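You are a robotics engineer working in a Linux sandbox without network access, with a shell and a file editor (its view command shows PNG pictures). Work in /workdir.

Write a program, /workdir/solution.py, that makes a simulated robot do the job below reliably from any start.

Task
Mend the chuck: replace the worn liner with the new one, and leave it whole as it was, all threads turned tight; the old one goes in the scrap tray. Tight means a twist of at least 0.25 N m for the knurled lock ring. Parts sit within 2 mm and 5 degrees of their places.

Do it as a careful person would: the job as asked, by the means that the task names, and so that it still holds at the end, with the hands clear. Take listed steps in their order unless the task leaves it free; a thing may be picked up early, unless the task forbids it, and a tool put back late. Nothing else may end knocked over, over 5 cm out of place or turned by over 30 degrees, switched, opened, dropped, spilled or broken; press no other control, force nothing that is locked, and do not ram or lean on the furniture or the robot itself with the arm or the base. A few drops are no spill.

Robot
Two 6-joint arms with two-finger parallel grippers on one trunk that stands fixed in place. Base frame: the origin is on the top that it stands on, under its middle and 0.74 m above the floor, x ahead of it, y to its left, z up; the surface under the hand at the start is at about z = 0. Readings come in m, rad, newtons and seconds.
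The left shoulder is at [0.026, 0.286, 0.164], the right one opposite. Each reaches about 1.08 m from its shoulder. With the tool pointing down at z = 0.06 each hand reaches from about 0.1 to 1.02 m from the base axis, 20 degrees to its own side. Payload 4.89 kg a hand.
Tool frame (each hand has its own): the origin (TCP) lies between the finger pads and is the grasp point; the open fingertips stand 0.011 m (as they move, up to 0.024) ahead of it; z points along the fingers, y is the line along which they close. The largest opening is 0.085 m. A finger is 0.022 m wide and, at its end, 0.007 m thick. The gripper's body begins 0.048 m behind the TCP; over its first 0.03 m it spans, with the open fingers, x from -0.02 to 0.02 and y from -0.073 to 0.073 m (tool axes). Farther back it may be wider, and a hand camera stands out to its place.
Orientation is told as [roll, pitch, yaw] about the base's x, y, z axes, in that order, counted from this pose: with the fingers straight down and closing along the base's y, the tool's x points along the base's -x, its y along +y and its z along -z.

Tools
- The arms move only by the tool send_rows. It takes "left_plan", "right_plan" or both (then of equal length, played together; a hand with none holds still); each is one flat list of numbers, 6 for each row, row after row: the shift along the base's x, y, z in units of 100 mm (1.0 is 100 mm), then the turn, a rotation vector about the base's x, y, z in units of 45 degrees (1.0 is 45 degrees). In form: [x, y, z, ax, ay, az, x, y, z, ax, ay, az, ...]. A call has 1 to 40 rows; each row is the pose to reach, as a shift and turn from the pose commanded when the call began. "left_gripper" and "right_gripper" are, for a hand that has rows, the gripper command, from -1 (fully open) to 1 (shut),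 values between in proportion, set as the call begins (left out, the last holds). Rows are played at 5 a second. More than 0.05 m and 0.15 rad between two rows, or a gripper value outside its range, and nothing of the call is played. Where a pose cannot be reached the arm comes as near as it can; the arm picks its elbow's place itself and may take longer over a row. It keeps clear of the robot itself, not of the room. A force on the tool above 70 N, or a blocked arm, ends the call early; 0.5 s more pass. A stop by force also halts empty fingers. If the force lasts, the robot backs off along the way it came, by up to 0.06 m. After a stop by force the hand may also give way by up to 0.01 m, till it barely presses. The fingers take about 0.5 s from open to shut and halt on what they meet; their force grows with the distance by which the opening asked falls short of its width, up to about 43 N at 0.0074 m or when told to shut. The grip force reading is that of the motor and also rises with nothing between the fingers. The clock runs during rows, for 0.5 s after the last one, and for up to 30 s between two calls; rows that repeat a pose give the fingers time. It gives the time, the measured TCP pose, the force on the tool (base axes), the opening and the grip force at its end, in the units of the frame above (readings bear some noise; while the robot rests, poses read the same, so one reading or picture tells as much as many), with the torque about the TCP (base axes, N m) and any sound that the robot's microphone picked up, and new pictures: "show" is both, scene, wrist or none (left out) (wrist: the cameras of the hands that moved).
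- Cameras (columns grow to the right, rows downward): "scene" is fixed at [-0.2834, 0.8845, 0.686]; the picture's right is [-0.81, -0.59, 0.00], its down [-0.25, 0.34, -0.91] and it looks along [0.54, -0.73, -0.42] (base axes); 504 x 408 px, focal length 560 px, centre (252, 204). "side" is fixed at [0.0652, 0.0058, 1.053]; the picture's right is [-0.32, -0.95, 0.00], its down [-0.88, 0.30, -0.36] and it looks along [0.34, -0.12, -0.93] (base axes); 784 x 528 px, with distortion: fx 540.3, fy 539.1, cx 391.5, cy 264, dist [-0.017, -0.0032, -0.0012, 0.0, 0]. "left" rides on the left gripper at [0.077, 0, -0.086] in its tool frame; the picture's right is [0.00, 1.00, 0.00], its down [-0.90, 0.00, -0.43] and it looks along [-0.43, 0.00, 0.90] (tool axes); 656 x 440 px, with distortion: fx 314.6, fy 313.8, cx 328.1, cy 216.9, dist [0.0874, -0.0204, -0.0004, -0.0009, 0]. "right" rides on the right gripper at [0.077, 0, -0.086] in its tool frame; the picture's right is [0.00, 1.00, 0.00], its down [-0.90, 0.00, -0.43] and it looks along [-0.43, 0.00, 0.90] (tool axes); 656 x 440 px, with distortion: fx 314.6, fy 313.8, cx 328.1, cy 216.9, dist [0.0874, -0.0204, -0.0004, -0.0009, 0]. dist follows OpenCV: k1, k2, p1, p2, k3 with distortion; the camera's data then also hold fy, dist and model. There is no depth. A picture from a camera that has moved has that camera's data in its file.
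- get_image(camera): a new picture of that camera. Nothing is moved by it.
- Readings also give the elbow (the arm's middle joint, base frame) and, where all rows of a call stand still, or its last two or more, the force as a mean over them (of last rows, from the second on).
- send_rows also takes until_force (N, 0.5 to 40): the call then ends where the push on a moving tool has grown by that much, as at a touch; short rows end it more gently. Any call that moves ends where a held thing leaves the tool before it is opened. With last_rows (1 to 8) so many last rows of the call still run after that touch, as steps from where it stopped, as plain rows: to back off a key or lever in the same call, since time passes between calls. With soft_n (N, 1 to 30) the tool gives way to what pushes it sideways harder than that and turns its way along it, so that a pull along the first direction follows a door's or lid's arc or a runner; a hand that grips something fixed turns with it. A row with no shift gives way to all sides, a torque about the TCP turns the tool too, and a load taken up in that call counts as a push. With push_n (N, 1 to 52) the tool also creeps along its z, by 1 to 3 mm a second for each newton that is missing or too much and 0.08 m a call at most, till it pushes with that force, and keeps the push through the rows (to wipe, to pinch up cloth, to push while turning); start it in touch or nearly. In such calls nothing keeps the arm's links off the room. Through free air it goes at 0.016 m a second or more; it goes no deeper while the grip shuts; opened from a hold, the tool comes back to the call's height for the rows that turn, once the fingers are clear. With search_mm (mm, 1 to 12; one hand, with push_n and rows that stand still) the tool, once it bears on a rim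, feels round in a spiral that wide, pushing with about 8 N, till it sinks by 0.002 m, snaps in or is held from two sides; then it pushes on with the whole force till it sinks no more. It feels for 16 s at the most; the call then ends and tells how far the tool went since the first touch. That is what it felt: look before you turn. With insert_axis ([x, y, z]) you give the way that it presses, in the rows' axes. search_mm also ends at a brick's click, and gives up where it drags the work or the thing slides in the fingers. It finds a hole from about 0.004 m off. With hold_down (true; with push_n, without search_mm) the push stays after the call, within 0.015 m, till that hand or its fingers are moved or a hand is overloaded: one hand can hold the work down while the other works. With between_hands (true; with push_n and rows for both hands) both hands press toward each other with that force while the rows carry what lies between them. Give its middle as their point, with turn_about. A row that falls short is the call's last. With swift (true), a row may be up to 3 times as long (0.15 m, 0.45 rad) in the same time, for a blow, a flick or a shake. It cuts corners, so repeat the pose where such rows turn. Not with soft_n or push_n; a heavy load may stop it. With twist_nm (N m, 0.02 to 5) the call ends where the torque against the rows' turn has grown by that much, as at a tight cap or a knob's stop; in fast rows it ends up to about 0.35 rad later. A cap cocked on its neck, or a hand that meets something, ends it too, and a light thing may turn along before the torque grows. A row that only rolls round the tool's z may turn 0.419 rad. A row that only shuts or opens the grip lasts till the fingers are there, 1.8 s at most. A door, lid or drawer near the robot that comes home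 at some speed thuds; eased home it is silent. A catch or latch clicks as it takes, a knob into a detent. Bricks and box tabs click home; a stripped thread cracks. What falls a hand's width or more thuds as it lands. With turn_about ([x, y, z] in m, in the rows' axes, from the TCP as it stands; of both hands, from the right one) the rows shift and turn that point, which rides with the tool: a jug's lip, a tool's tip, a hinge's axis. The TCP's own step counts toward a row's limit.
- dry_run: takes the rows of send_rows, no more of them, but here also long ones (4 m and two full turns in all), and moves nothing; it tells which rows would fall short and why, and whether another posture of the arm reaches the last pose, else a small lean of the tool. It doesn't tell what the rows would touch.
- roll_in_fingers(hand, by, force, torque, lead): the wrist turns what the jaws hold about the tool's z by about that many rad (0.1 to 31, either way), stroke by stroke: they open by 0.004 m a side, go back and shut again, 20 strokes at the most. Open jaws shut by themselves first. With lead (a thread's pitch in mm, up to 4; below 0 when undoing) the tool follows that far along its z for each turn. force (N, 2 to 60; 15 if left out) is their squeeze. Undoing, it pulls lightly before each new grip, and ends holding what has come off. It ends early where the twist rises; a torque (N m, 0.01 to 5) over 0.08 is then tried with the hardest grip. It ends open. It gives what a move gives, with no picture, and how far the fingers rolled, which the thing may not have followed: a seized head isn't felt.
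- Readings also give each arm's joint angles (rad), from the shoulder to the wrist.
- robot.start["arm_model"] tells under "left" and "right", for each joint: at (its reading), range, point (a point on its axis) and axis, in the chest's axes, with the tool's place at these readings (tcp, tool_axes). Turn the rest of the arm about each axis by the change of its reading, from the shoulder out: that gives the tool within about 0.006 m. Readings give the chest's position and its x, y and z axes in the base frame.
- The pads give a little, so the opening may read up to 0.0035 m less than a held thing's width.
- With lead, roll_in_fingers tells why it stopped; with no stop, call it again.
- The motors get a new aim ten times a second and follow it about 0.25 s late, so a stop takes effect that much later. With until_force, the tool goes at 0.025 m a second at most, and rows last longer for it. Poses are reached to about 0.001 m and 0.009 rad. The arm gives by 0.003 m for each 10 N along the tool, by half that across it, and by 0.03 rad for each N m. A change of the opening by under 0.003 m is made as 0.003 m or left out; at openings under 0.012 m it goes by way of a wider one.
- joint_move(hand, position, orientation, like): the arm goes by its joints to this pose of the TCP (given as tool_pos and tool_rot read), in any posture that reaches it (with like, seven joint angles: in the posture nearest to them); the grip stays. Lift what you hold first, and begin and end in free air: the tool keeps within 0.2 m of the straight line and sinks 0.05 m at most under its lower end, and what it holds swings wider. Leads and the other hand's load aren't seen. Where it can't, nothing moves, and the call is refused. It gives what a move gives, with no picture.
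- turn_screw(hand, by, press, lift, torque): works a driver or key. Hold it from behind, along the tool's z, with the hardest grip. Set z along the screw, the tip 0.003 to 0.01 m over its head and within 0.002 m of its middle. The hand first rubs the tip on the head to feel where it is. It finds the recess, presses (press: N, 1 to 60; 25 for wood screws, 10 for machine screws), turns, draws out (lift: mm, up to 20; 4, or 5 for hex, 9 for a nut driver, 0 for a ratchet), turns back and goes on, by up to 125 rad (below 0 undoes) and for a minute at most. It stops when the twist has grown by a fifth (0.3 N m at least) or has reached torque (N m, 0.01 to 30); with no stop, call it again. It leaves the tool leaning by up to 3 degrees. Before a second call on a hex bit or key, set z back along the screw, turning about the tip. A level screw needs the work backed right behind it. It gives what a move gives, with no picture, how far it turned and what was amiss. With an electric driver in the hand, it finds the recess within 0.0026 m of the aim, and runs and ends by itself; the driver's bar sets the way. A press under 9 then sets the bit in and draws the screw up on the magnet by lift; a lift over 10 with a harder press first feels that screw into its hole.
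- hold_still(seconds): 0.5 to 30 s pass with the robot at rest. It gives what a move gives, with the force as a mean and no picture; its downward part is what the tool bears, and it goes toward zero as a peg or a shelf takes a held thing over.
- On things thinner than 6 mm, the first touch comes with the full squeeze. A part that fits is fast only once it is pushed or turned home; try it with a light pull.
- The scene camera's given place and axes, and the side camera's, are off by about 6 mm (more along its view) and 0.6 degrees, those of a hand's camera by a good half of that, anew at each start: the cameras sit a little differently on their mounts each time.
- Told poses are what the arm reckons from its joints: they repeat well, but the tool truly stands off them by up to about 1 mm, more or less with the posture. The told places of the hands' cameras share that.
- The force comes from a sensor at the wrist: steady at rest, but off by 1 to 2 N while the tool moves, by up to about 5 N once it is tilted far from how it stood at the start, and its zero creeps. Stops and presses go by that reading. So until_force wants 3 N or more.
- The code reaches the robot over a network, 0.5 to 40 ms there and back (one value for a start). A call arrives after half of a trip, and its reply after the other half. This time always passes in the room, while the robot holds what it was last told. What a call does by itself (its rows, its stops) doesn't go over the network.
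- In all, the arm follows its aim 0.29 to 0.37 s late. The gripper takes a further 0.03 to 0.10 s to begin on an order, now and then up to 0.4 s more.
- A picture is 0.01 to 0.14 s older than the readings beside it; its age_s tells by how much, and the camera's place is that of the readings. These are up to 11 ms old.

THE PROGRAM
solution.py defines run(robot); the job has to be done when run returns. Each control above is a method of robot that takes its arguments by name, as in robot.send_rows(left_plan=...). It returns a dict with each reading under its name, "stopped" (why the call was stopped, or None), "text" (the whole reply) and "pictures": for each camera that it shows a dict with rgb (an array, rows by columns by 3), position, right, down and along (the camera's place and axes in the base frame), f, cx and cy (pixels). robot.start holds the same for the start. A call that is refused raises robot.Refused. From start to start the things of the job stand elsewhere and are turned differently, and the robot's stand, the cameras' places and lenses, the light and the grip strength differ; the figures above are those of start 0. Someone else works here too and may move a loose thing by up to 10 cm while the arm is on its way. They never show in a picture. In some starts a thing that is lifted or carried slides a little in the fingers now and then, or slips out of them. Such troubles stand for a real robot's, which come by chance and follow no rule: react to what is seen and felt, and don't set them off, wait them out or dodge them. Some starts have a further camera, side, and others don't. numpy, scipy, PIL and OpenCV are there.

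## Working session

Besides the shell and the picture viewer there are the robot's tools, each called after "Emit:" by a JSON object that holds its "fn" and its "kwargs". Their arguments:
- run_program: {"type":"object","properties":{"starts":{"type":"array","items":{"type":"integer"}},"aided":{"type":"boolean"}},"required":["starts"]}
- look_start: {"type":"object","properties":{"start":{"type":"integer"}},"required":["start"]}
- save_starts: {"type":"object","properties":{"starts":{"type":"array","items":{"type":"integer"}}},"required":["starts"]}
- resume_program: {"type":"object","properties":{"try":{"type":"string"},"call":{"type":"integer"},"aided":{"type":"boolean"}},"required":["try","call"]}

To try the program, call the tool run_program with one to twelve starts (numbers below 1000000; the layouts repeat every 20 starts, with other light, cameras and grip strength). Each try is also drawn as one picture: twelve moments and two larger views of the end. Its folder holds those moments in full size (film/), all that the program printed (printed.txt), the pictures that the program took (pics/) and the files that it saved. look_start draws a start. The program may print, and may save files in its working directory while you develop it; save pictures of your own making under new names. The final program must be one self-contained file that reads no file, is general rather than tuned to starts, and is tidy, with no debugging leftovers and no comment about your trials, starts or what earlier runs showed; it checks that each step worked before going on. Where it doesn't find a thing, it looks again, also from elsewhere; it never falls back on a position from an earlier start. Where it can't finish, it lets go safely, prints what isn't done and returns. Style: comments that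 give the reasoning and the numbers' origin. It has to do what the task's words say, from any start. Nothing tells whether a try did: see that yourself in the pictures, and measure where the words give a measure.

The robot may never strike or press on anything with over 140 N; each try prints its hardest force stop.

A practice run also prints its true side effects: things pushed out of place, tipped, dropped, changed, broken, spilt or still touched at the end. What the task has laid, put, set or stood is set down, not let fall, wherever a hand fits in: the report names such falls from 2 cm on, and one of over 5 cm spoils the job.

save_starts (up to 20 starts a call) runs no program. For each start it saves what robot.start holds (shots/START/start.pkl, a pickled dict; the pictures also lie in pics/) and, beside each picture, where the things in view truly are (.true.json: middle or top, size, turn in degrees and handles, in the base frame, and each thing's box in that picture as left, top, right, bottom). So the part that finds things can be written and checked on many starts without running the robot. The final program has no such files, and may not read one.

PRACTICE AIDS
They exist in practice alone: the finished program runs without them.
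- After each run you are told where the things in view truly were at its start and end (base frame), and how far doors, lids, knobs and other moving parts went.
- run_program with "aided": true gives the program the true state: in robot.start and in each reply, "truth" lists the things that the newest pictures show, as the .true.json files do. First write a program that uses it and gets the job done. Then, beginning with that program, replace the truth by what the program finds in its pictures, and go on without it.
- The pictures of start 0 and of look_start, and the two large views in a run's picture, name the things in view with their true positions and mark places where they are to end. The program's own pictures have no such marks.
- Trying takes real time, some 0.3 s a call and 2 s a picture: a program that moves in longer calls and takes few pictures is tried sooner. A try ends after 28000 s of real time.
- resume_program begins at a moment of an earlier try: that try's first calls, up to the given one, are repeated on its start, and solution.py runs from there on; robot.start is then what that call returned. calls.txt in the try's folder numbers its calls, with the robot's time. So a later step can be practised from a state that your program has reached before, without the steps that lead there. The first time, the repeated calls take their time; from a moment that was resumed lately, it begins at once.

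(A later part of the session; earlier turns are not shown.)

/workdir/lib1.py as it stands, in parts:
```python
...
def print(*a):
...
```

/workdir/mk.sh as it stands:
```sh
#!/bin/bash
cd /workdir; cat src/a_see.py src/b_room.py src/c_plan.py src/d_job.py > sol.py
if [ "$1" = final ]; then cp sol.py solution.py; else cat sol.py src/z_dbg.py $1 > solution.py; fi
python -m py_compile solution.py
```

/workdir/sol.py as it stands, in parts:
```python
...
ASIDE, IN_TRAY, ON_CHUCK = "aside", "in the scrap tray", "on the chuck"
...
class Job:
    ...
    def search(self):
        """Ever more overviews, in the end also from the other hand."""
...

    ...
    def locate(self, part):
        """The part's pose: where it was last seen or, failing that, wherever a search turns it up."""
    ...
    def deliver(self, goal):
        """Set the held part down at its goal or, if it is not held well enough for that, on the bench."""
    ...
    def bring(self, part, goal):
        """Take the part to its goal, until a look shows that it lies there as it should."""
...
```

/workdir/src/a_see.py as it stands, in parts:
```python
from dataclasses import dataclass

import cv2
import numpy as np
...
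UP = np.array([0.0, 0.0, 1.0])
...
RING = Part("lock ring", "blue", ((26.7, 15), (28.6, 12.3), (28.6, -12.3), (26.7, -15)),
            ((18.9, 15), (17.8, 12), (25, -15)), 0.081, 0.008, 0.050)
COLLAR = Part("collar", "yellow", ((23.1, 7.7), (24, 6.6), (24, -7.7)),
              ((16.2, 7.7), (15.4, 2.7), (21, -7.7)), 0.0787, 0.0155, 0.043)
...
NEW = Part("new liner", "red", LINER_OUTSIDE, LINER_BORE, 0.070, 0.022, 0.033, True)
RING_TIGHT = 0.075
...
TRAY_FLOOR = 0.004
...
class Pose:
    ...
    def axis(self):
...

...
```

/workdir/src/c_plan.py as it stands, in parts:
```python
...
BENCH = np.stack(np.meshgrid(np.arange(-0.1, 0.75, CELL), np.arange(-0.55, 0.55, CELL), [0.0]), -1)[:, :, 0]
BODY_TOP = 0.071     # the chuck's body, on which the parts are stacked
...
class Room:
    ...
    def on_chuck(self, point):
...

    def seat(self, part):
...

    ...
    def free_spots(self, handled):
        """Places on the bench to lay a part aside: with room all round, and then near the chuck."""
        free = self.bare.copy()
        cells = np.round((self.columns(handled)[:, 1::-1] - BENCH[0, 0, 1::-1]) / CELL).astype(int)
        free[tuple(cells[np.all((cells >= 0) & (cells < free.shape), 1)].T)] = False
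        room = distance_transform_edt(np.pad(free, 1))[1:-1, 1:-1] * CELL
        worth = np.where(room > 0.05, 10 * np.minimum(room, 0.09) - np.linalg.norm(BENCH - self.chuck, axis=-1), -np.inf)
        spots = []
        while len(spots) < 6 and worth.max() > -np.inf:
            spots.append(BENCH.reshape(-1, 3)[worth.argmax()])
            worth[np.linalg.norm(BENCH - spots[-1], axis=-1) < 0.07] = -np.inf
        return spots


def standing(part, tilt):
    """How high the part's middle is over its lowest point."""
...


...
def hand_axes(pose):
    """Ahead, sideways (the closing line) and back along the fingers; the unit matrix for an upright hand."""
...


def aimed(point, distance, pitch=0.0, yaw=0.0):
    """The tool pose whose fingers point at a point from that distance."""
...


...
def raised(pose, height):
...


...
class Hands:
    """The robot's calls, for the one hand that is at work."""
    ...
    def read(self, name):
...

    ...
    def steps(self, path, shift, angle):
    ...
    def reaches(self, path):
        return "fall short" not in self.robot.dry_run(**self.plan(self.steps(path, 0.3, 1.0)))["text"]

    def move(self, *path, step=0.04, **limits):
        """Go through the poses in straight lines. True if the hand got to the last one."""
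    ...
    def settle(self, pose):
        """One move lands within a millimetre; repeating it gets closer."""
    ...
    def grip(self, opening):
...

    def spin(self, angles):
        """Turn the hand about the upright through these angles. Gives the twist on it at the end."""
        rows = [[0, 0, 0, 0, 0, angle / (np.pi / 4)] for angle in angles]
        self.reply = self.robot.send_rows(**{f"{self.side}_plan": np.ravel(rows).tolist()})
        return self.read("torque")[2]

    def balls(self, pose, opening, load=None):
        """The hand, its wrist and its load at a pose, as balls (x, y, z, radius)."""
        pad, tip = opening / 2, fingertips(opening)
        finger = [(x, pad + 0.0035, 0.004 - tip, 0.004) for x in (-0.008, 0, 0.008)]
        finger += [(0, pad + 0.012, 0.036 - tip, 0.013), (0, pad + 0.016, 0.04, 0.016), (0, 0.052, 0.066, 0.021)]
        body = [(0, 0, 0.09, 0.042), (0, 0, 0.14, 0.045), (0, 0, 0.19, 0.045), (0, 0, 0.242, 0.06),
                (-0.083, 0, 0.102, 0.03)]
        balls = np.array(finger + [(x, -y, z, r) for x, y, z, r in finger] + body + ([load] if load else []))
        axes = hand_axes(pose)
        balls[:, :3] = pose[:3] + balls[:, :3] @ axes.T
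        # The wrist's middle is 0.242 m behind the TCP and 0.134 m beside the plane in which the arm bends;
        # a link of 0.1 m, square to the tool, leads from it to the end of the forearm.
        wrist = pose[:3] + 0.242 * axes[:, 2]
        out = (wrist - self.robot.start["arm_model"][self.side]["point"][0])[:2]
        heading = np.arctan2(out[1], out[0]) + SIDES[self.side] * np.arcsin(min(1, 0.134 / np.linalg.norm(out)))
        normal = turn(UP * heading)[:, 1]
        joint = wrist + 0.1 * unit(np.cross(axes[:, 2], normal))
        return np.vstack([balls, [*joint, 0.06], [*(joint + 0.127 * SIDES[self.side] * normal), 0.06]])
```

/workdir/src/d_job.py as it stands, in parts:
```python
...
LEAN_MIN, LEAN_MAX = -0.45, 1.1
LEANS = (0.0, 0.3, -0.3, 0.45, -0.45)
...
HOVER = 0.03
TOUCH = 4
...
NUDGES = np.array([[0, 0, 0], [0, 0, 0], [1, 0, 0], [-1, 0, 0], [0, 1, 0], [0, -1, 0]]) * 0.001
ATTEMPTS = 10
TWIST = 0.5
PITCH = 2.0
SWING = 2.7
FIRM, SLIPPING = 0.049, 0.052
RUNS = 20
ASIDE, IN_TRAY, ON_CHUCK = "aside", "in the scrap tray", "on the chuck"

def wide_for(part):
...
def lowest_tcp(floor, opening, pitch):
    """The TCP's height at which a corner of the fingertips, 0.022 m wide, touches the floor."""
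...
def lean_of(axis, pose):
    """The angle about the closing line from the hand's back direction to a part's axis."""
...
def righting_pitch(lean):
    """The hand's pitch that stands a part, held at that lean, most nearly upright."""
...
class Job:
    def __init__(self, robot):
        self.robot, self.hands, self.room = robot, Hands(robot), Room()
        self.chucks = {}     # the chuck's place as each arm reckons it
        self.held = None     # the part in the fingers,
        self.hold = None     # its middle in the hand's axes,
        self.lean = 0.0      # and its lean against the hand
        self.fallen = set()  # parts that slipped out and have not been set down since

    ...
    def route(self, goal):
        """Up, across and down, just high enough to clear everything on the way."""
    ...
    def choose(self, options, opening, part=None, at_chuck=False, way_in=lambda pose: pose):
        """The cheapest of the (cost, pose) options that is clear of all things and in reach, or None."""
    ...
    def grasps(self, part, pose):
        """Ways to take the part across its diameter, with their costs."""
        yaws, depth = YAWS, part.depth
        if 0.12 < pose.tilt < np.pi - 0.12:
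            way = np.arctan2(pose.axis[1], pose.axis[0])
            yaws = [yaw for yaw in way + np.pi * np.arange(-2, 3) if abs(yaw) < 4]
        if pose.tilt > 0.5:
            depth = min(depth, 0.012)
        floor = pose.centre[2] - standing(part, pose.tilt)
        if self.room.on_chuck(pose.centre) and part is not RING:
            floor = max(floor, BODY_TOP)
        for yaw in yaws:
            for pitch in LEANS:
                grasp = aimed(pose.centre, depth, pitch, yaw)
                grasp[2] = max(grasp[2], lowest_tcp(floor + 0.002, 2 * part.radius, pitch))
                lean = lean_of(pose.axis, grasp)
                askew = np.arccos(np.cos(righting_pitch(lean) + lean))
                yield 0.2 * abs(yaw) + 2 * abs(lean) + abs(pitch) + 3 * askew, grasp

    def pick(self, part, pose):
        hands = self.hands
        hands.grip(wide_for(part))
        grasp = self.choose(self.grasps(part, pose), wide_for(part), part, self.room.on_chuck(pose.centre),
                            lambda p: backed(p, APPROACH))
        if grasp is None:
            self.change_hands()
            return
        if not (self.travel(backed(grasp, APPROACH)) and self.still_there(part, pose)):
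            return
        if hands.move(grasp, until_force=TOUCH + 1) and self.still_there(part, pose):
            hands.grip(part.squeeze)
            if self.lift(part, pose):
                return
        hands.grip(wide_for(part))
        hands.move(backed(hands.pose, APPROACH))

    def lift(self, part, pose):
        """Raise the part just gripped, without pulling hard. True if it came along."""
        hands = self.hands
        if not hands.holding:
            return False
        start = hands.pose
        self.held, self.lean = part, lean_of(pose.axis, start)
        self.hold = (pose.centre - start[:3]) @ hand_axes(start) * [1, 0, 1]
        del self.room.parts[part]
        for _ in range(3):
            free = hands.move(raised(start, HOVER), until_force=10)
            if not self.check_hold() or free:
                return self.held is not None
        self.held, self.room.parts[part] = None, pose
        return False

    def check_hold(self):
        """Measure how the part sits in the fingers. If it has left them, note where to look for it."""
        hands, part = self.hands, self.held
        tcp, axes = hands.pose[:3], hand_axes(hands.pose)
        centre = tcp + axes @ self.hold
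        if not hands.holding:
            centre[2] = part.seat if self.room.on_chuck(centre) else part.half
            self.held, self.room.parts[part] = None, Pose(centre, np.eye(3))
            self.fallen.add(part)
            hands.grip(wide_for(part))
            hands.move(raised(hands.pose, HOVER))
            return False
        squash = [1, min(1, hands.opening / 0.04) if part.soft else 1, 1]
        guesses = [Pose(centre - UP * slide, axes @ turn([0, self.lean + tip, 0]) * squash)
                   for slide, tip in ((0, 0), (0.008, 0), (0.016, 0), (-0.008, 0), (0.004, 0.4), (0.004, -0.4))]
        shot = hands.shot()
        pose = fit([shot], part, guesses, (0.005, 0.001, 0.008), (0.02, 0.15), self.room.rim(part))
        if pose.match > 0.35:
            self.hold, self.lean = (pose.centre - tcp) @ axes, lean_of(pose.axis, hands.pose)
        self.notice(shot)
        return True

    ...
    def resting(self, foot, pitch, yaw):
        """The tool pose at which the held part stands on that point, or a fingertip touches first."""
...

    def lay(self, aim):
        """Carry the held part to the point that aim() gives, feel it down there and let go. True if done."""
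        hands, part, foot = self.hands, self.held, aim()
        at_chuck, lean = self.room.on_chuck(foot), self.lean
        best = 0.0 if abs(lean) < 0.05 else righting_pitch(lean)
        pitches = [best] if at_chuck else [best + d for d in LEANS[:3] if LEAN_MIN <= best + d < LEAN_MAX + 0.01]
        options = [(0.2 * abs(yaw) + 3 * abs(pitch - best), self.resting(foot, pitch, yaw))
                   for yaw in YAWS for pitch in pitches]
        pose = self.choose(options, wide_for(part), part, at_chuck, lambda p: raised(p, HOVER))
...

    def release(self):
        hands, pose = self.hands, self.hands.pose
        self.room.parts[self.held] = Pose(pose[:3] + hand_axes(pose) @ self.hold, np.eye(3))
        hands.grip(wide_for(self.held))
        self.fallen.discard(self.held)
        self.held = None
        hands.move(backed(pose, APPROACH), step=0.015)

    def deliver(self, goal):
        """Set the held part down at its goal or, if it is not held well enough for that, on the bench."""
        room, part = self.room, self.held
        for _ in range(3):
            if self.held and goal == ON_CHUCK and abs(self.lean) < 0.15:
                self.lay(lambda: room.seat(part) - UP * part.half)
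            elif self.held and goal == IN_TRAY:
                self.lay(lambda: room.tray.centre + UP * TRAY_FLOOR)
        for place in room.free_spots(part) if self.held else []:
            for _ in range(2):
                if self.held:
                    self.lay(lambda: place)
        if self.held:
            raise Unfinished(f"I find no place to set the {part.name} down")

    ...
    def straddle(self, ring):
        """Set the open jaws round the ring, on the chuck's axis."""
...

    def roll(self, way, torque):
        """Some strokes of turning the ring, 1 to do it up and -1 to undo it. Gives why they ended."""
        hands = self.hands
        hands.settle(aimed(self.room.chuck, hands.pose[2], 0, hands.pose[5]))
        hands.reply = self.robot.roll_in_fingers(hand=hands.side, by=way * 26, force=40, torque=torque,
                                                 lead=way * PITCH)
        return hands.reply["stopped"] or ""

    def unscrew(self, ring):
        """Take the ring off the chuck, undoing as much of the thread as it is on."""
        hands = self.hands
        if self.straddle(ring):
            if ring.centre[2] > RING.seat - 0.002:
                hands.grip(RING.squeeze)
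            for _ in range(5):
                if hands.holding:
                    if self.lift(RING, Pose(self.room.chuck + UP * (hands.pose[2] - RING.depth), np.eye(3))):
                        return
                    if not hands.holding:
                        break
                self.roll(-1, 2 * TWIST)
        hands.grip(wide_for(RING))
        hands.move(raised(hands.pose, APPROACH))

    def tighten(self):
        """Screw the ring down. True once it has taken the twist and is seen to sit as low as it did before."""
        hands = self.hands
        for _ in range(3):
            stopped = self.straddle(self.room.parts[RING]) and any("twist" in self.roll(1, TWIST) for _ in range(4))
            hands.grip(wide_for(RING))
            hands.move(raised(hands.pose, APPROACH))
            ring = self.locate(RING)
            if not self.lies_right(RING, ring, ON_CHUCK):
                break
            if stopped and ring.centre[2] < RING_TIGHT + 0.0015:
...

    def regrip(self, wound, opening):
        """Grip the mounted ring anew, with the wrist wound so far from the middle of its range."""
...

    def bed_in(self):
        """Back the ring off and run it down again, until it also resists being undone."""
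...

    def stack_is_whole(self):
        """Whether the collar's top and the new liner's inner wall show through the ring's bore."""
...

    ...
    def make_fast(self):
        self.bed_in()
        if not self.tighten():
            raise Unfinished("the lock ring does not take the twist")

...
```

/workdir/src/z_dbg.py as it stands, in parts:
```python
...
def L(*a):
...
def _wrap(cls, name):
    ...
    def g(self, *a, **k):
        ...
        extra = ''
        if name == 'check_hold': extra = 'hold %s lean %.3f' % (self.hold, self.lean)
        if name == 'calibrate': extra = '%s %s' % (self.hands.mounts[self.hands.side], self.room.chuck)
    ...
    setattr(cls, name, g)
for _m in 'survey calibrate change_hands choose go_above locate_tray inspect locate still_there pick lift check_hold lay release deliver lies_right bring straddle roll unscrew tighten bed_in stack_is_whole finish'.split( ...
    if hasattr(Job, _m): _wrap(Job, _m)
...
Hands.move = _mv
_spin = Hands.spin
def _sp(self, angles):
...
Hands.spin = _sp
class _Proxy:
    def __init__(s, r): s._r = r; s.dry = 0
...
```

```bash
cd /workdir; cp -r src /tmp/src_055; python - <<'E'
p='/workdir/src/d_job.py'; s=open(p).read()
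def rep(a,b):
    global s
    assert s.count(a)==1,a
    s=s.replace(a,b)
rep('''ATTEMPTS = 10
TWIST = 0.5
PITCH = 2.0
SWING = 2.7
FIRM, SLIPPING = 0.049, 0.052
RUNS = 20
''','''ATTEMPTS = 14
TWIST, LAST_TWIST = 0.45, 0.75
PITCH = 2.0
SWING = 2.7
BACK_OFF = 3.0
PRESS = 0.005
FIRM = 0.049
''')
rep('''        self.lean = 0.0      # and its lean against the hand
''','''        self.lean = 0.0      # its lean against the hand,
        self.misread = 0.0   # and by how much the camera misjudges that middle
''')
# grasps
a=s.index('        yaws, depth = YAWS, part.depth'); b=s.index('    def pick(')
s=s[:a]+'''        way = np.arctan2(pose.axis[1], pose.axis[0])
        yaws = [*YAWS, *(yaw for yaw in way + np.pi * np.arange(-2, 3) if abs(yaw) < 4 and pose.tilt > 0.15)]
        depth = min(part.depth, 0.012) if pose.tilt > 0.5 else part.depth
        floor = pose.centre[2] - standing(part, pose.tilt)
        if self.room.on_chuck(pose.centre) and part is not RING:
            floor = max(floor, BODY_TOP)
        for yaw, pitch, shallower in product(yaws, LEANS, (0, 0.003, 0.006)):
            grasp = aimed(pose.centre, depth, pitch, yaw)
            grasp[2] = max(grasp[2], lowest_tcp(floor + 0.002, 2 * part.radius, pitch)) + shallower
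            lean, skew = lean_of(pose.axis, grasp), abs(pose.axis @ hand_axes(grasp)[:, 1])
            askew = np.arccos(np.cos(righting_pitch(lean) + lean))
            if skew < 0.15:   # the jaws bring a part square to them from that little
                yield 0.2 * abs(yaw) + abs(pitch) + 3 * askew + 2 * min(abs(lean), 0.5) + 200 * shallower, grasp

'''+s[b:]
rep('''        self.hold = (pose.centre - start[:3]) @ hand_axes(start) * [1, 0, 1]
        del self.room.parts[part]
''','''        hold = (pose.centre - start[:3]) @ hand_axes(start) * [1, 0, 1]
        self.hold, self.misread = hold, 0.0
        del self.room.parts[part]
        if part is NEW and pose.tilt < 0.1 and not self.room.on_chuck(pose.centre):
            # Squeezed out of round, the liner fits its model up to 1 mm off; how far shows while it still stands.
            self.check_hold()
            self.hold, self.misread = hold, (hold - self.hold) * [1, 0, 1]
''')
rep('''            self.hold, self.lean = (pose.centre - tcp) @ axes, lean_of(pose.axis, hands.pose)
''','''            self.hold, self.lean = (pose.centre - tcp) @ axes + self.misread, lean_of(pose.axis, hands.pose)
''')
a=s.index('    def lay(self'); b=s.index('    def release(')
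s=s[:a]+'''    def lay(self, aim, slack):
        """Carry the held part to the point that aim() gives, and set it down within slack of upright."""
        hands, part, foot = self.hands, self.held, aim()
        at_chuck, lean = self.room.on_chuck(foot), self.lean
        best = 0.0 if abs(lean) < 0.03 else righting_pitch(lean)
        pitches = [best + d for d in np.arange(-5, 6) * 0.3 if abs(d) <= slack and LEAN_MIN <= best + d < LEAN_MAX + 0.01]
        options = [(0.2 * abs(yaw) + 3 * abs(pitch - best), self.resting(foot, pitch, yaw))
                   for yaw in YAWS for pitch in pitches]
        pose = self.choose(options, wide_for(part), part, at_chuck, lambda p: raised(p, HOVER))
        if pose is None:
            return False

        def as_planned():
            return self.check_hold() and abs(self.lean - lean) < 0.12 and np.linalg.norm(aim() - foot) < 0.006

        arrived = hands.move(*self.route(raised(pose, HOVER))[:2], step=0.025)
        if not (as_planned() and arrived):
            return False
        hands.move(raised(self.resting(foot, *pose[4:]), HOVER), until_force=TOUCH)
        for nudge in NUDGES if at_chuck else NUDGES[:1]:
            if not (self.held and as_planned()):
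                break
            if self.lower(foot + nudge, *pose[4:]):
                self.release()
                return True
            hands.move(raised(hands.pose, HOVER), step=0.01)
        return False

    def lower(self, foot, pitch, yaw):
        """Feel the held part down onto that point. True if it was stopped at the right height."""
        hands, lean, pose = self.hands, self.lean, self.resting(foot, pitch, yaw)
        hands.settle(raised(pose, HOVER))
        hands.move(raised(pose, -0.005), until_force=TOUCH)
        if not self.check_hold():
            return False
        if self.held is NEW and self.room.on_chuck(foot) and abs(self.lean - lean) > 0.1:
            # One side has caught on the bore's rim and the other has dipped in: the bore lies that way.
            pose[:3] += 0.0015 * np.sign(self.lean - lean) * hand_axes(pose)[:, 0]
            hands.move(raised(pose, hands.pose[2] - pose[2]))
            hands.move(raised(pose, -0.005), until_force=TOUCH)
        # The part may have slid in the fingers just before or just after it met the ground.
        return min(abs(hands.pose[2] - p[2]) for p in (pose, self.resting(foot, pitch, yaw))) < 0.004

'''+s[b:]
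rep('''                self.lay(lambda: room.seat(part) - UP * part.half)
''','''                self.lay(lambda: room.seat(part) - UP * part.half, 0)
''')
rep('''                self.lay(lambda: room.tray.centre + UP * TRAY_FLOOR)
        for place in room.free_spots(part) if self.held else []:
            for _ in range(2):
                if self.held:
                    self.lay(lambda: place)
''','''                self.lay(lambda: room.tray.centre + UP * TRAY_FLOOR, np.pi)
        for slack, place in product((0.3, 0.3, np.pi), room.free_spots(part)):
            if self.held:
                self.lay(lambda: place, slack)
''')
a=s.index('    def roll(self'); b=s.index('    def unscrew(')
s=s[:a]+'''    def roll(self, angle, torque):
        """Turn the ring stroke by stroke, clockwise for an angle above zero. Gives why that ended."""
        hands = self.hands
        hands.settle(aimed(self.room.chuck, hands.pose[2], 0, hands.pose[5]))
        hands.reply = self.robot.roll_in_fingers(hand=hands.side, by=angle, force=40, torque=torque,
                                                 lead=np.sign(angle) * PITCH)
        return hands.reply["stopped"] or ""

'''+s[b:]
rep('self.roll(-1, 2 * TWIST)','self.roll(-THREAD, 1.0)')
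rep('self.roll(1, TWIST)','self.roll(THREAD, TWIST)')
rep('PITCH = 2.0\n','PITCH = 2.0\nTHREAD = 26\n')
a=s.index('    def regrip(self'); b=s.index('    def stack_is_whole(')
s=s[:a]+'''    def regrip(self, wound):
        """Open round the mounted ring, and wind the wrist so far from the middle of its range."""
        hands = self.hands
        hands.grip(wide_for(RING))
        hands.settle(aimed(self.room.chuck, RING_TIGHT + RING.depth, 0, hands.unwound + wound))

    def run_down(self):
        """Back the ring off and run it down under a push. Gives the angle gained, or None if nothing stopped it."""
        hands = self.hands
        self.regrip(-SWING)
        hands.grip(FIRM)
        hands.screw(np.linspace(0, BACK_OFF, 9)[1:], 0)
        self.regrip(SWING)
        hands.grip(FIRM)
        start = hands.pose[5]
        stopped = hands.screw(np.r_[0, 0, np.linspace(0, -2 * SWING, 37)], PRESS, twist_nm=0.4)
        return start - hands.pose[5] - BACK_OFF if "torque" in stopped else None

'''+s[b:]
rep('''        self.bed_in()
        if not self.tighten():
''','''        if self.straddle(self.room.parts[RING]):
            self.run_down()
            for _ in range(3):
                gain = self.run_down()
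                if gain is not None and gain < 0.7:
                    break
            self.regrip(0)
            self.roll(3, LAST_TWIST)
        if not self.tighten():
''')
open(p,'w').write(s)

p='/workdir/src/c_plan.py'; s=open(p).read()
a=s.index('    def spin(self'); b=s.index('    def balls(')
s=s[:a]+'''    def screw(self, angles, press, **limits):
        """Turn through these angles along the ring's thread, aiming lower by press. Gives why it stopped."""
        rows = [[0, 0, (angle * PITCH / 1000 / (2 * np.pi) - press) / 0.1, 0, 0, angle / (np.pi / 4)] for angle in angles]
        self.reply = self.robot.send_rows(**{f"{self.side}_plan": np.ravel(rows).tolist()}, **limits)
        return self.reply["stopped"] or ""

'''+s[b:]
rep('self.steps(path, 0.3, 1.0)','self.steps(path, 0.08, 0.3)[-40:]')
rep('''        worth = np.where(room > 0.05, 10 * np.minimum(room, 0.09) - np.linalg.norm(BENCH - self.chuck, axis=-1), -np.inf)
''','''        worth = 10 * np.minimum(room, 0.09) - np.linalg.norm(BENCH - self.chuck, axis=-1)
        worth -= 3 * np.maximum(0.22 - BENCH[..., 0], 0)   # close to the trunk an upright hand is cramped
        worth[room < 0.05] = -np.inf
''')
open(p,'w').write(s)

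p='/workdir/src/a_see.py'; s=open(p).read()
rep('from dataclasses import dataclass\n','from dataclasses import dataclass\nfrom itertools import product\n')
open(p,'w').write(s)

p='/workdir/src/z_dbg.py'; s=open(p).read()
a=s.index('_spin = Hands.spin'); b=s.index('class _Proxy')
s=s[:a]+'''_screw = Hands.screw
def _sp(self, angles, *a, **k):
    r = _screw(self, angles, *a, **k)
    L('screw %.2f T %.2f' % (angles[-1], self.read('torque')[2]), self.pose, 'grip', self.read('grasp_force'), 'F', self.read('contact_force'), r[:80], self.reply.get('sound') or '')
    return r
Hands.screw = _sp
'''+s[b:]
rep('tighten bed_in','tighten run_down lower')
rep("(self.hold, self.lean)","(self.hold, self.lean) + ' mis %s' % self.misread")
open(p,'w').write(s)
E
./mk.sh; grep -n "askew" src/d_job.py
```

```text
283:            askew = np.arccos(np.cos(righting_pitch(lean) + lean))
285:                yield 0.2 * abs(yaw) + abs(pitch) + 3 * askew + 2 * min(abs(lean), 0.5) + 200 * shallower, grasp
```

```bash
cd /workdir; cat > src/x2.py <<'E'

import dataclasses
_pt=Job.put_together
def _sab(self):
    room=self.room; h=self.hands
    for part in (COLLAR,RING):
        fl=lambda pr: tuple((r,-z) for r,z in pr[::-1])
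        clone=dataclasses.replace(part,outside=fl(part.outside),bore=fl(part.bore))
        room.parts[clone]=room.parts.pop(part); self.fallen.add(clone)
        L('SABOTAGE',part.name)
        _ll=room.lookalikes; room.lookalikes=lambda p=None:_ll(part if p is clone else p)
        try: self.bring(clone,ASIDE)
        except Unfinished as e: L('SAB FAILED',e)
        room.lookalikes=_ll
        room.parts[part]=room.parts.pop(clone); self.fallen.add(part)
    L('SABOTAGE liner')
    pose=self.locate(NEW); self.pick(NEW,pose)
    if self.held:
        self.lean-=1.1; self.check_hold=lambda:True; self.deliver(ASIDE); del self.check_hold
    L('SABOTAGE over')
    _pt(self)
Job.put_together=_sab
E
./mk.sh src/x2.py
```

```text
(no output)
```

Emit:
{"fn": "run_program", "kwargs": {"starts": [21,24,26,28,29,31], "aided": true}}

```text
start 21: the program ran to its end; ended at 1109 s after 1046 calls; force stops 0; side effects: none; picture: runs/061_start21/film.png
truly, at the start (base frame, m): new liner middle [0.188, 0.116, 0.012], turned -166.0 degrees; brass collar middle [0.36, 0.1, 0.079], turned -90.0 degrees; knurled lock ring middle [0.36, 0.1, 0.075], turned -90.0 degrees; worn liner middle [0.36, 0.1, 0.07], turned -90.0 degrees; scrap tray top [0.233, -0.003, 0.004], turned -80.0 degrees; leaflet middle [0.602, 0.156, 0.133], turned -109.0 degrees; lotion bottle middle [0.67, -0.37, 0.072], turned -110.0 degrees
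truly, at the end (base frame, m): new liner middle [0.36, 0.1, 0.07], turned -11.0 degrees; brass collar middle [0.204, 0.234, 0.008], turned -4.0 degrees; knurled lock ring middle [0.374, 0.273, 0.015], turned 5.0 degrees; worn liner middle [0.232, -0.002, 0.016], turned -96.0 degrees; scrap tray top [0.233, -0.003, 0.004], turned -80.0 degrees; lotion bottle middle [0.64, -0.5, 0.072], turned -82.0 degrees; lotion bottle middle [0.67, -0.37, 0.072], turned -110.0 degrees
Stopped: I cannot get the collar to lie on the chuck. Not done: put it together with the new liner; tighten the lock ring; see that the worn liner is still in the scrap tray.
calls 1046 shots 210 real 1710

start 24: the program ran to its end; ended at 1339 s after 892 calls; force stops 0; side effects: none; picture: runs/061_start24/film.png
truly, at the start (base frame, m): new liner middle [0.207, 0.248, 0.012], turned -124.0 degrees; brass collar middle [0.36, 0.1, 0.079], turned -90.0 degrees; knurled lock ring middle [0.36, 0.1, 0.075], turned -90.0 degrees; worn liner middle [0.36, 0.1, 0.07], turned -90.0 degrees; scrap tray top [0.314, -0.072, 0.004], turned -101.0 degrees; leaflet middle [0.616, 0.148, 0.133], turned -108.0 degrees; lotion bottle middle [0.67, -0.37, 0.072], turned -110.0 degrees; scrap tray middle [0.314, -0.072, 0.018], turned -101.0 degrees; lotion bottle middle [0.71, -0.445, 0.072], turned -96.0 degrees
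truly, at the end (base frame, m): new liner middle [0.36, 0.1, 0.07], turned -125.0 degrees; brass collar middle [0.36, 0.099, 0.078], turned -124.0 degrees; knurled lock ring middle [0.36, 0.1, 0.074], turned 146.0 degrees; worn liner middle [0.314, -0.069, 0.016], turned -90.0 degrees; scrap tray top [0.314, -0.072, 0.004], turned -101.0 degrees; lotion bottle middle [0.64, -0.5, 0.072], turned -82.0 degrees; lotion bottle middle [0.67, -0.37, 0.072], turned -110.0 degrees
Done: the new liner is in, the lock ring is tight and the worn liner lies in the scrap tray.
calls 892 shots 243 real 2011

start 26: the program ran to its end; ended at 1080 s after 777 calls; force stops 0; side effects: none; picture: runs/061_start26/film.png
truly, at the start (base frame, m): new liner middle [0.399, 0.313, 0.012], turned -147.0 degrees; brass collar middle [0.36, 0.1, 0.079], turned -90.0 degrees; knurled lock ring middle [0.36, 0.1, 0.075], turned -90.0 degrees; worn liner middle [0.36, 0.1, 0.07], turned -90.0 degrees; scrap tray top [0.235, 0.092, 0.004], turned -83.0 degrees; leaflet middle [0.576, 0.032, 0.133], turned -87.0 degrees; scrap tray middle [0.235, 0.092, 0.018], turned -83.0 degrees
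truly, at the end (base frame, m): new liner middle [0.36, 0.1, 0.07], turned -34.0 degrees; brass collar middle [0.302, 0.255, 0.024], turned 113.0 degrees; knurled lock ring middle [0.361, -0.056, 0.015], turned -151.0 degrees; worn liner middle [0.234, 0.092, 0.016], turned -90.0 degrees; scrap tray top [0.235, 0.092, 0.004], turned -83.0 degrees; lotion bottle middle [0.64, -0.5, 0.072], turned -82.0 degrees; lotion bottle middle [0.67, -0.37, 0.072], turned -110.0 degrees
Stopped: I cannot get the collar to lie on the chuck. Not done: put it together with the new liner; tighten the lock ring; see that the worn liner is still in the scrap tray.
calls 777 shots 205 real 1620

start 28: the program ran to its end; ended at 1259 s after 928 calls; force stops 0; side effects: none; picture: runs/061_start28/film.png
truly, at the start (base frame, m): new liner middle [0.228, 0.148, 0.012], turned 76.0 degrees; brass collar middle [0.31, 0.05, 0.079], turned -90.0 degrees; knurled lock ring middle [0.31, 0.05, 0.075], turned -90.0 degrees; worn liner middle [0.31, 0.05, 0.07], turned -90.0 degrees; scrap tray top [0.368, -0.158, 0.004], turned -111.0 degrees; leaflet middle [0.604, -0.043, 0.133], turned -91.0 degrees; scrap tray middle [0.368, -0.158, 0.018], turned -111.0 degrees; lotion bottle middle [0.62, -0.42, 0.072], turned -110.0 degrees
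truly, at the end (base frame, m): 
Stopped: I cannot get the lock ring to lie on the chuck. Not done: put it together with the new liner; tighten the lock ring; see that the worn liner is still in the scrap tray.
calls 928 shots 251 real 1893

start 29: the program ran to its end; ended at 1389 s after 1005 calls; force stops 0; side effects: none; picture: runs/061_start29/film.png
truly, at the start (base frame, m): new liner middle [0.251, 0.178, 0.012], turned -165.0 degrees; brass collar middle [0.36, 0.1, 0.079], turned -90.0 degrees; knurled lock ring middle [0.36, 0.1, 0.075], turned -90.0 degrees; worn liner middle [0.36, 0.1, 0.07], turned -90.0 degrees; scrap tray top [0.423, -0.126, 0.004], turned -81.0 degrees; lotion bottle middle [0.67, -0.37, 0.072], turned -110.0 degrees; scrap tray middle [0.423, -0.126, 0.018], turned -81.0 degrees; lotion bottle middle [0.71, -0.445, 0.072], turned -96.0 degrees; lotion bottle middle [0.64, -0.5, 0.072], turned -82.0 degrees; leaflet middle [0.558, 0.17, 0.133], turned -89.0 degrees
truly, at the end (base frame, m): new liner middle [0.36, 0.1, 0.07], turned 123.0 degrees; brass collar middle [0.294, 0.29, 0.008], turned -90.0 degrees; knurled lock ring middle [0.229, 0.071, 0.028], turned -164.0 degrees; worn liner middle [0.421, -0.121, 0.016], turned -90.0 degrees; scrap tray top [0.423, -0.126, 0.004], turned -81.0 degrees; lotion bottle middle [0.64, -0.5, 0.072], turned -82.0 degrees; lotion bottle middle [0.67, -0.37, 0.072], turned -110.0 degrees
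Stopped: I cannot get the collar to lie on the chuck. Not done: put it together with the new liner; tighten the lock ring; see that the worn liner is still in the scrap tray.
calls 1005 shots 275 real 1995

start 31: the program ran to its end; ended at 1051 s after 1241 calls; force stops 0; side effects: none; picture: runs/061_start31/film.png
truly, at the start (base frame, m): new liner middle [0.177, 0.261, 0.012], turned -139.0 degrees; brass collar middle [0.21, 0.1, 0.079], turned -90.0 degrees; knurled lock ring middle [0.21, 0.1, 0.075], turned -90.0 degrees; worn liner middle [0.21, 0.1, 0.07], turned -90.0 degrees; scrap tray top [0.131, -0.096, 0.004], turned -101.0 degrees; leaflet middle [0.4, -0.012, 0.133], turned -94.0 degrees; scrap tray middle [0.131, -0.096, 0.018], turned -101.0 degrees
truly, at the end (base frame, m): new liner middle [0.221, 0.39, 0.012], turned -124.0 degrees; brass collar middle [0.405, 0.295, 0.008], turned -170.0 degrees; knurled lock ring middle [0.304, 0.295, 0.015], turned 164.0 degrees; worn liner middle [0.13, -0.096, 0.016], turned -90.0 degrees; scrap tray top [0.131, -0.096, 0.004], turned -101.0 degrees; lotion bottle middle [0.49, -0.5, 0.072], turned -82.0 degrees; lotion bottle middle [0.56, -0.445, 0.072], turned -96.0 degrees; lotion bottle middle [0.52, -0.37, 0.072], turned -110.0 degrees
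Stopped: I cannot get the new liner to lie on the chuck. Not done: put it together with the new liner; tighten the lock ring; see that the worn liner is still in the scrap tray.
calls 1241 shots 237 real 1801
```

```bash
cd /workdir; cat > sab.py <<'E'
import sys,re,glob
for run in sorted(sum([glob.glob('runs/'+a+'*') for a in sys.argv[1:]],[])):
    print('=====',run); on=False; last=''
    for l in open(run+'/log.txt'):
        s=re.sub(r' +',' ',l.replace('Pose','')).strip()
        if 'SAB' in l: on=True; print(s)
        if not on: continue
        n=s.split()[1] if len(s.split())>1 else ''
        if '> bring' in l: print(s)
        m=re.search(r'fit \[shot\d+,shot\d+\] (.*?) \(.*tilt ([\d.]+) m ([\d.]+)\).*true tilt (\d+)',s)
        if m: print('  ',n,'see %s m%s TRUE %s'%m.group(2,3,4),end='')
        if '< choose None' in l: print(' N',end='')
        m=re.search(r'< lift (\w+)',s)
        if m: print(' lift',m.group(1)[0],last,end='')
        m=re.search(r'lean (\S+)',s)
        if m: last=m.group(1)
        m=re.search(r'> lower \[[^\]]*\] (\S+) (\S+)',s)
        if m: print(' lower p%.2f y%.1f'%(float(m.group(1)),float(m.group(2))),end='')
        if '< lower False' in l: print(' F',end='')
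        if '< still_there False' in l: print(' moved',end='')
        if '< check_hold False' in l: print(' DROP',end='')
        if '> locate' in l: print()
E
python sab.py 061_start21 061_start26 | cut -c1-200
```

```text
===== runs/061_start21
288.6 #138 SABOTAGE collar
288.6 #138 > bring collar aside

   #145 see 179.4 m0.87 TRUE 0 lift T -2.693 lower p1.10 y-1.6
   #175 see 90.5 m0.86 TRUE 90 lift T -1.557 lower p1.10 y0.8
   #211 see 3.5 m0.90 TRUE 180369.5 #211 SABOTAGE lock ring
369.5 #211 > bring lock ring aside

   #218 see 179.7 m0.93 TRUE 0 lift T -2.574 lower p1.10 y0.8
   #246 see 89.9 m0.94 TRUE 90 lift T -1.077 DROP
   #265 see 1.7 m0.88 TRUE 180434.1 #265 SABOTAGE liner

   #272 see 0.3 m0.95 TRUE 0 lift T -0.022 lower p1.10 y-1.2 F lower p1.10 y-1.6 F lower p1.10 y-1.2489.2 #309 SABOTAGE over
489.2 #309 > bring new liner on the chuck

 N N   #385 see 89.4 m0.91 TRUE 90 N
   #454 see 89.5 m0.94 TRUE 90 lift T -1.088 lower p1.09 y-0.4
   #481 see 0.9 m0.96 TRUE 0 lift T -0.011 lower p0.00 y0.0
   #509 see 3.6 m0.76 TRUE 0609.7 #509 > bring collar on the chuck

   #518 see 176.9 m0.89 TRUE 180 lift T -2.698 lower p1.10 y0.0
   #548 see 88.4 m0.90 TRUE 90 lift T 1.112 DROP
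   #591 see 176.5 m0.90 TRUE 180 lift T -2.693 DROP
   #623 see 176.5 m0.88 TRUE 180 lift T -2.695 lower p1.10 y0.0
   #652 see 88.5 m0.90 TRUE 90 lift T 1.114 lower p-0.45 y0.8
   #695 see 176.7 m0.90 TRUE 180 lift T -2.700 lower p1.10 y0.0
   #724 see 87.8 m0.93 TRUE 90 lift T 1.115 DROP
   #765 see 176.4 m0.91 TRUE 180 lift T -2.702 lower p1.10 y0.0
   #800 see 88.3 m0.91 TRUE 90 lift T 1.122 lower p-0.45 y0.8
   #843 see 176.6 m0.89 TRUE 180 lift T -2.701 lower p1.10 y0.0
   #870 see 88.4 m0.91 TRUE 90 lift T -1.371 lower p1.10 y-1.2
 N N N   #984 see 176.0 m0.83 TRUE 180 lift T -2.684 lower p1.10 y0.0
   #1011 see 88.3 m0.91 TRUE 90 lift T -0.856 DROP
   #1030 see 177.5 m0.92 TRUE 180 lift T -2.698 DROP===== runs/061_start26
292.6 #142 SABOTAGE collar
292.6 #142 > bring collar aside

   #148 see 179.5 m0.90 TRUE 0 lift T -2.692 lower p1.10 y1.2
   #178 see 3.4 m0.95 TRUE 180332.7 #178 SABOTAGE lock ring
332.7 #178 > bring lock ring aside

   #185 see 179.6 m0.94 TRUE 0 lift T -2.608 lower p1.10 y-1.2
   #210 see 89.7 m0.94 TRUE 90 lift T -1.225 lower p1.10 y-1.2
   #237 see 1.8 m0.87 TRUE 180408.0 #237 SABOTAGE liner

   #244 see 0.8 m0.96 TRUE 0 lift T -0.006 lower p1.10 y-1.2 F lower p1.10 y-0.8 F lower p1.10 y0.0 F lower p1.10 y-2.0483.2 #290 SABOTAGE over
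483.2 #290 > bring new liner on the chuck

 N   #322 see 90.2 m0.96 TRUE 90 lift T -1.091 lower p1.09 y-1.2
   #349 see 0.8 m0.96 TRUE 0 lift T -0.003 lower p0.00 y0.0
   #377 see 3.2 m0.76 TRUE 0566.3 #377 > bring collar on the chuck

   #383 see 176.9 m0.90 TRUE 180 lift T -2.684 lower p1.10 y0.4
   #414 see 88.8 m0.88 TRUE 90 lift T -1.042 lower p1.04 y0.4
   #440 see 176.8 m0.90 TRUE 180 lift T -2.689 DROP
   #462 see 176.2 m0.88 TRUE 180 lift T -2.681 lower p1.10 y0.4
   #491 see 88.9 m0.88 TRUE 90 lift T -1.030 lower p1.03 y-0.8
   #525 see 177.1 m0.91 TRUE 180 lift T -2.674 lower p1.10 y0.4
   #556 see 89.0 m0.88 TRUE 90 lift T -1.031 lower p1.03 y0.4
   #583 see 176.4 m0.90 TRUE 180 lift T -2.671 lower p1.10 y0.4
   #611 see 89.0 m0.87 TRUE 90 lift T -1.030 lower p1.03 y0.4
   #638 see 176.8 m0.91 TRUE 180 lift T -2.680 lower p1.10 y0.4
   #667 see 89.0 m0.87 TRUE 90 lift T -1.031 lower p1.03 y0.4
   #694 see 177.0 m0.90 TRUE 180 lift T -2.672 lower p1.10 y0.4
   #723 see 88.8 m0.89 TRUE 90 lift T -1.035 lower p1.04 y0.4
   #750 see 177.2 m0.89 TRUE 180 lift T -2.688 lower p1.10 y0.4
```

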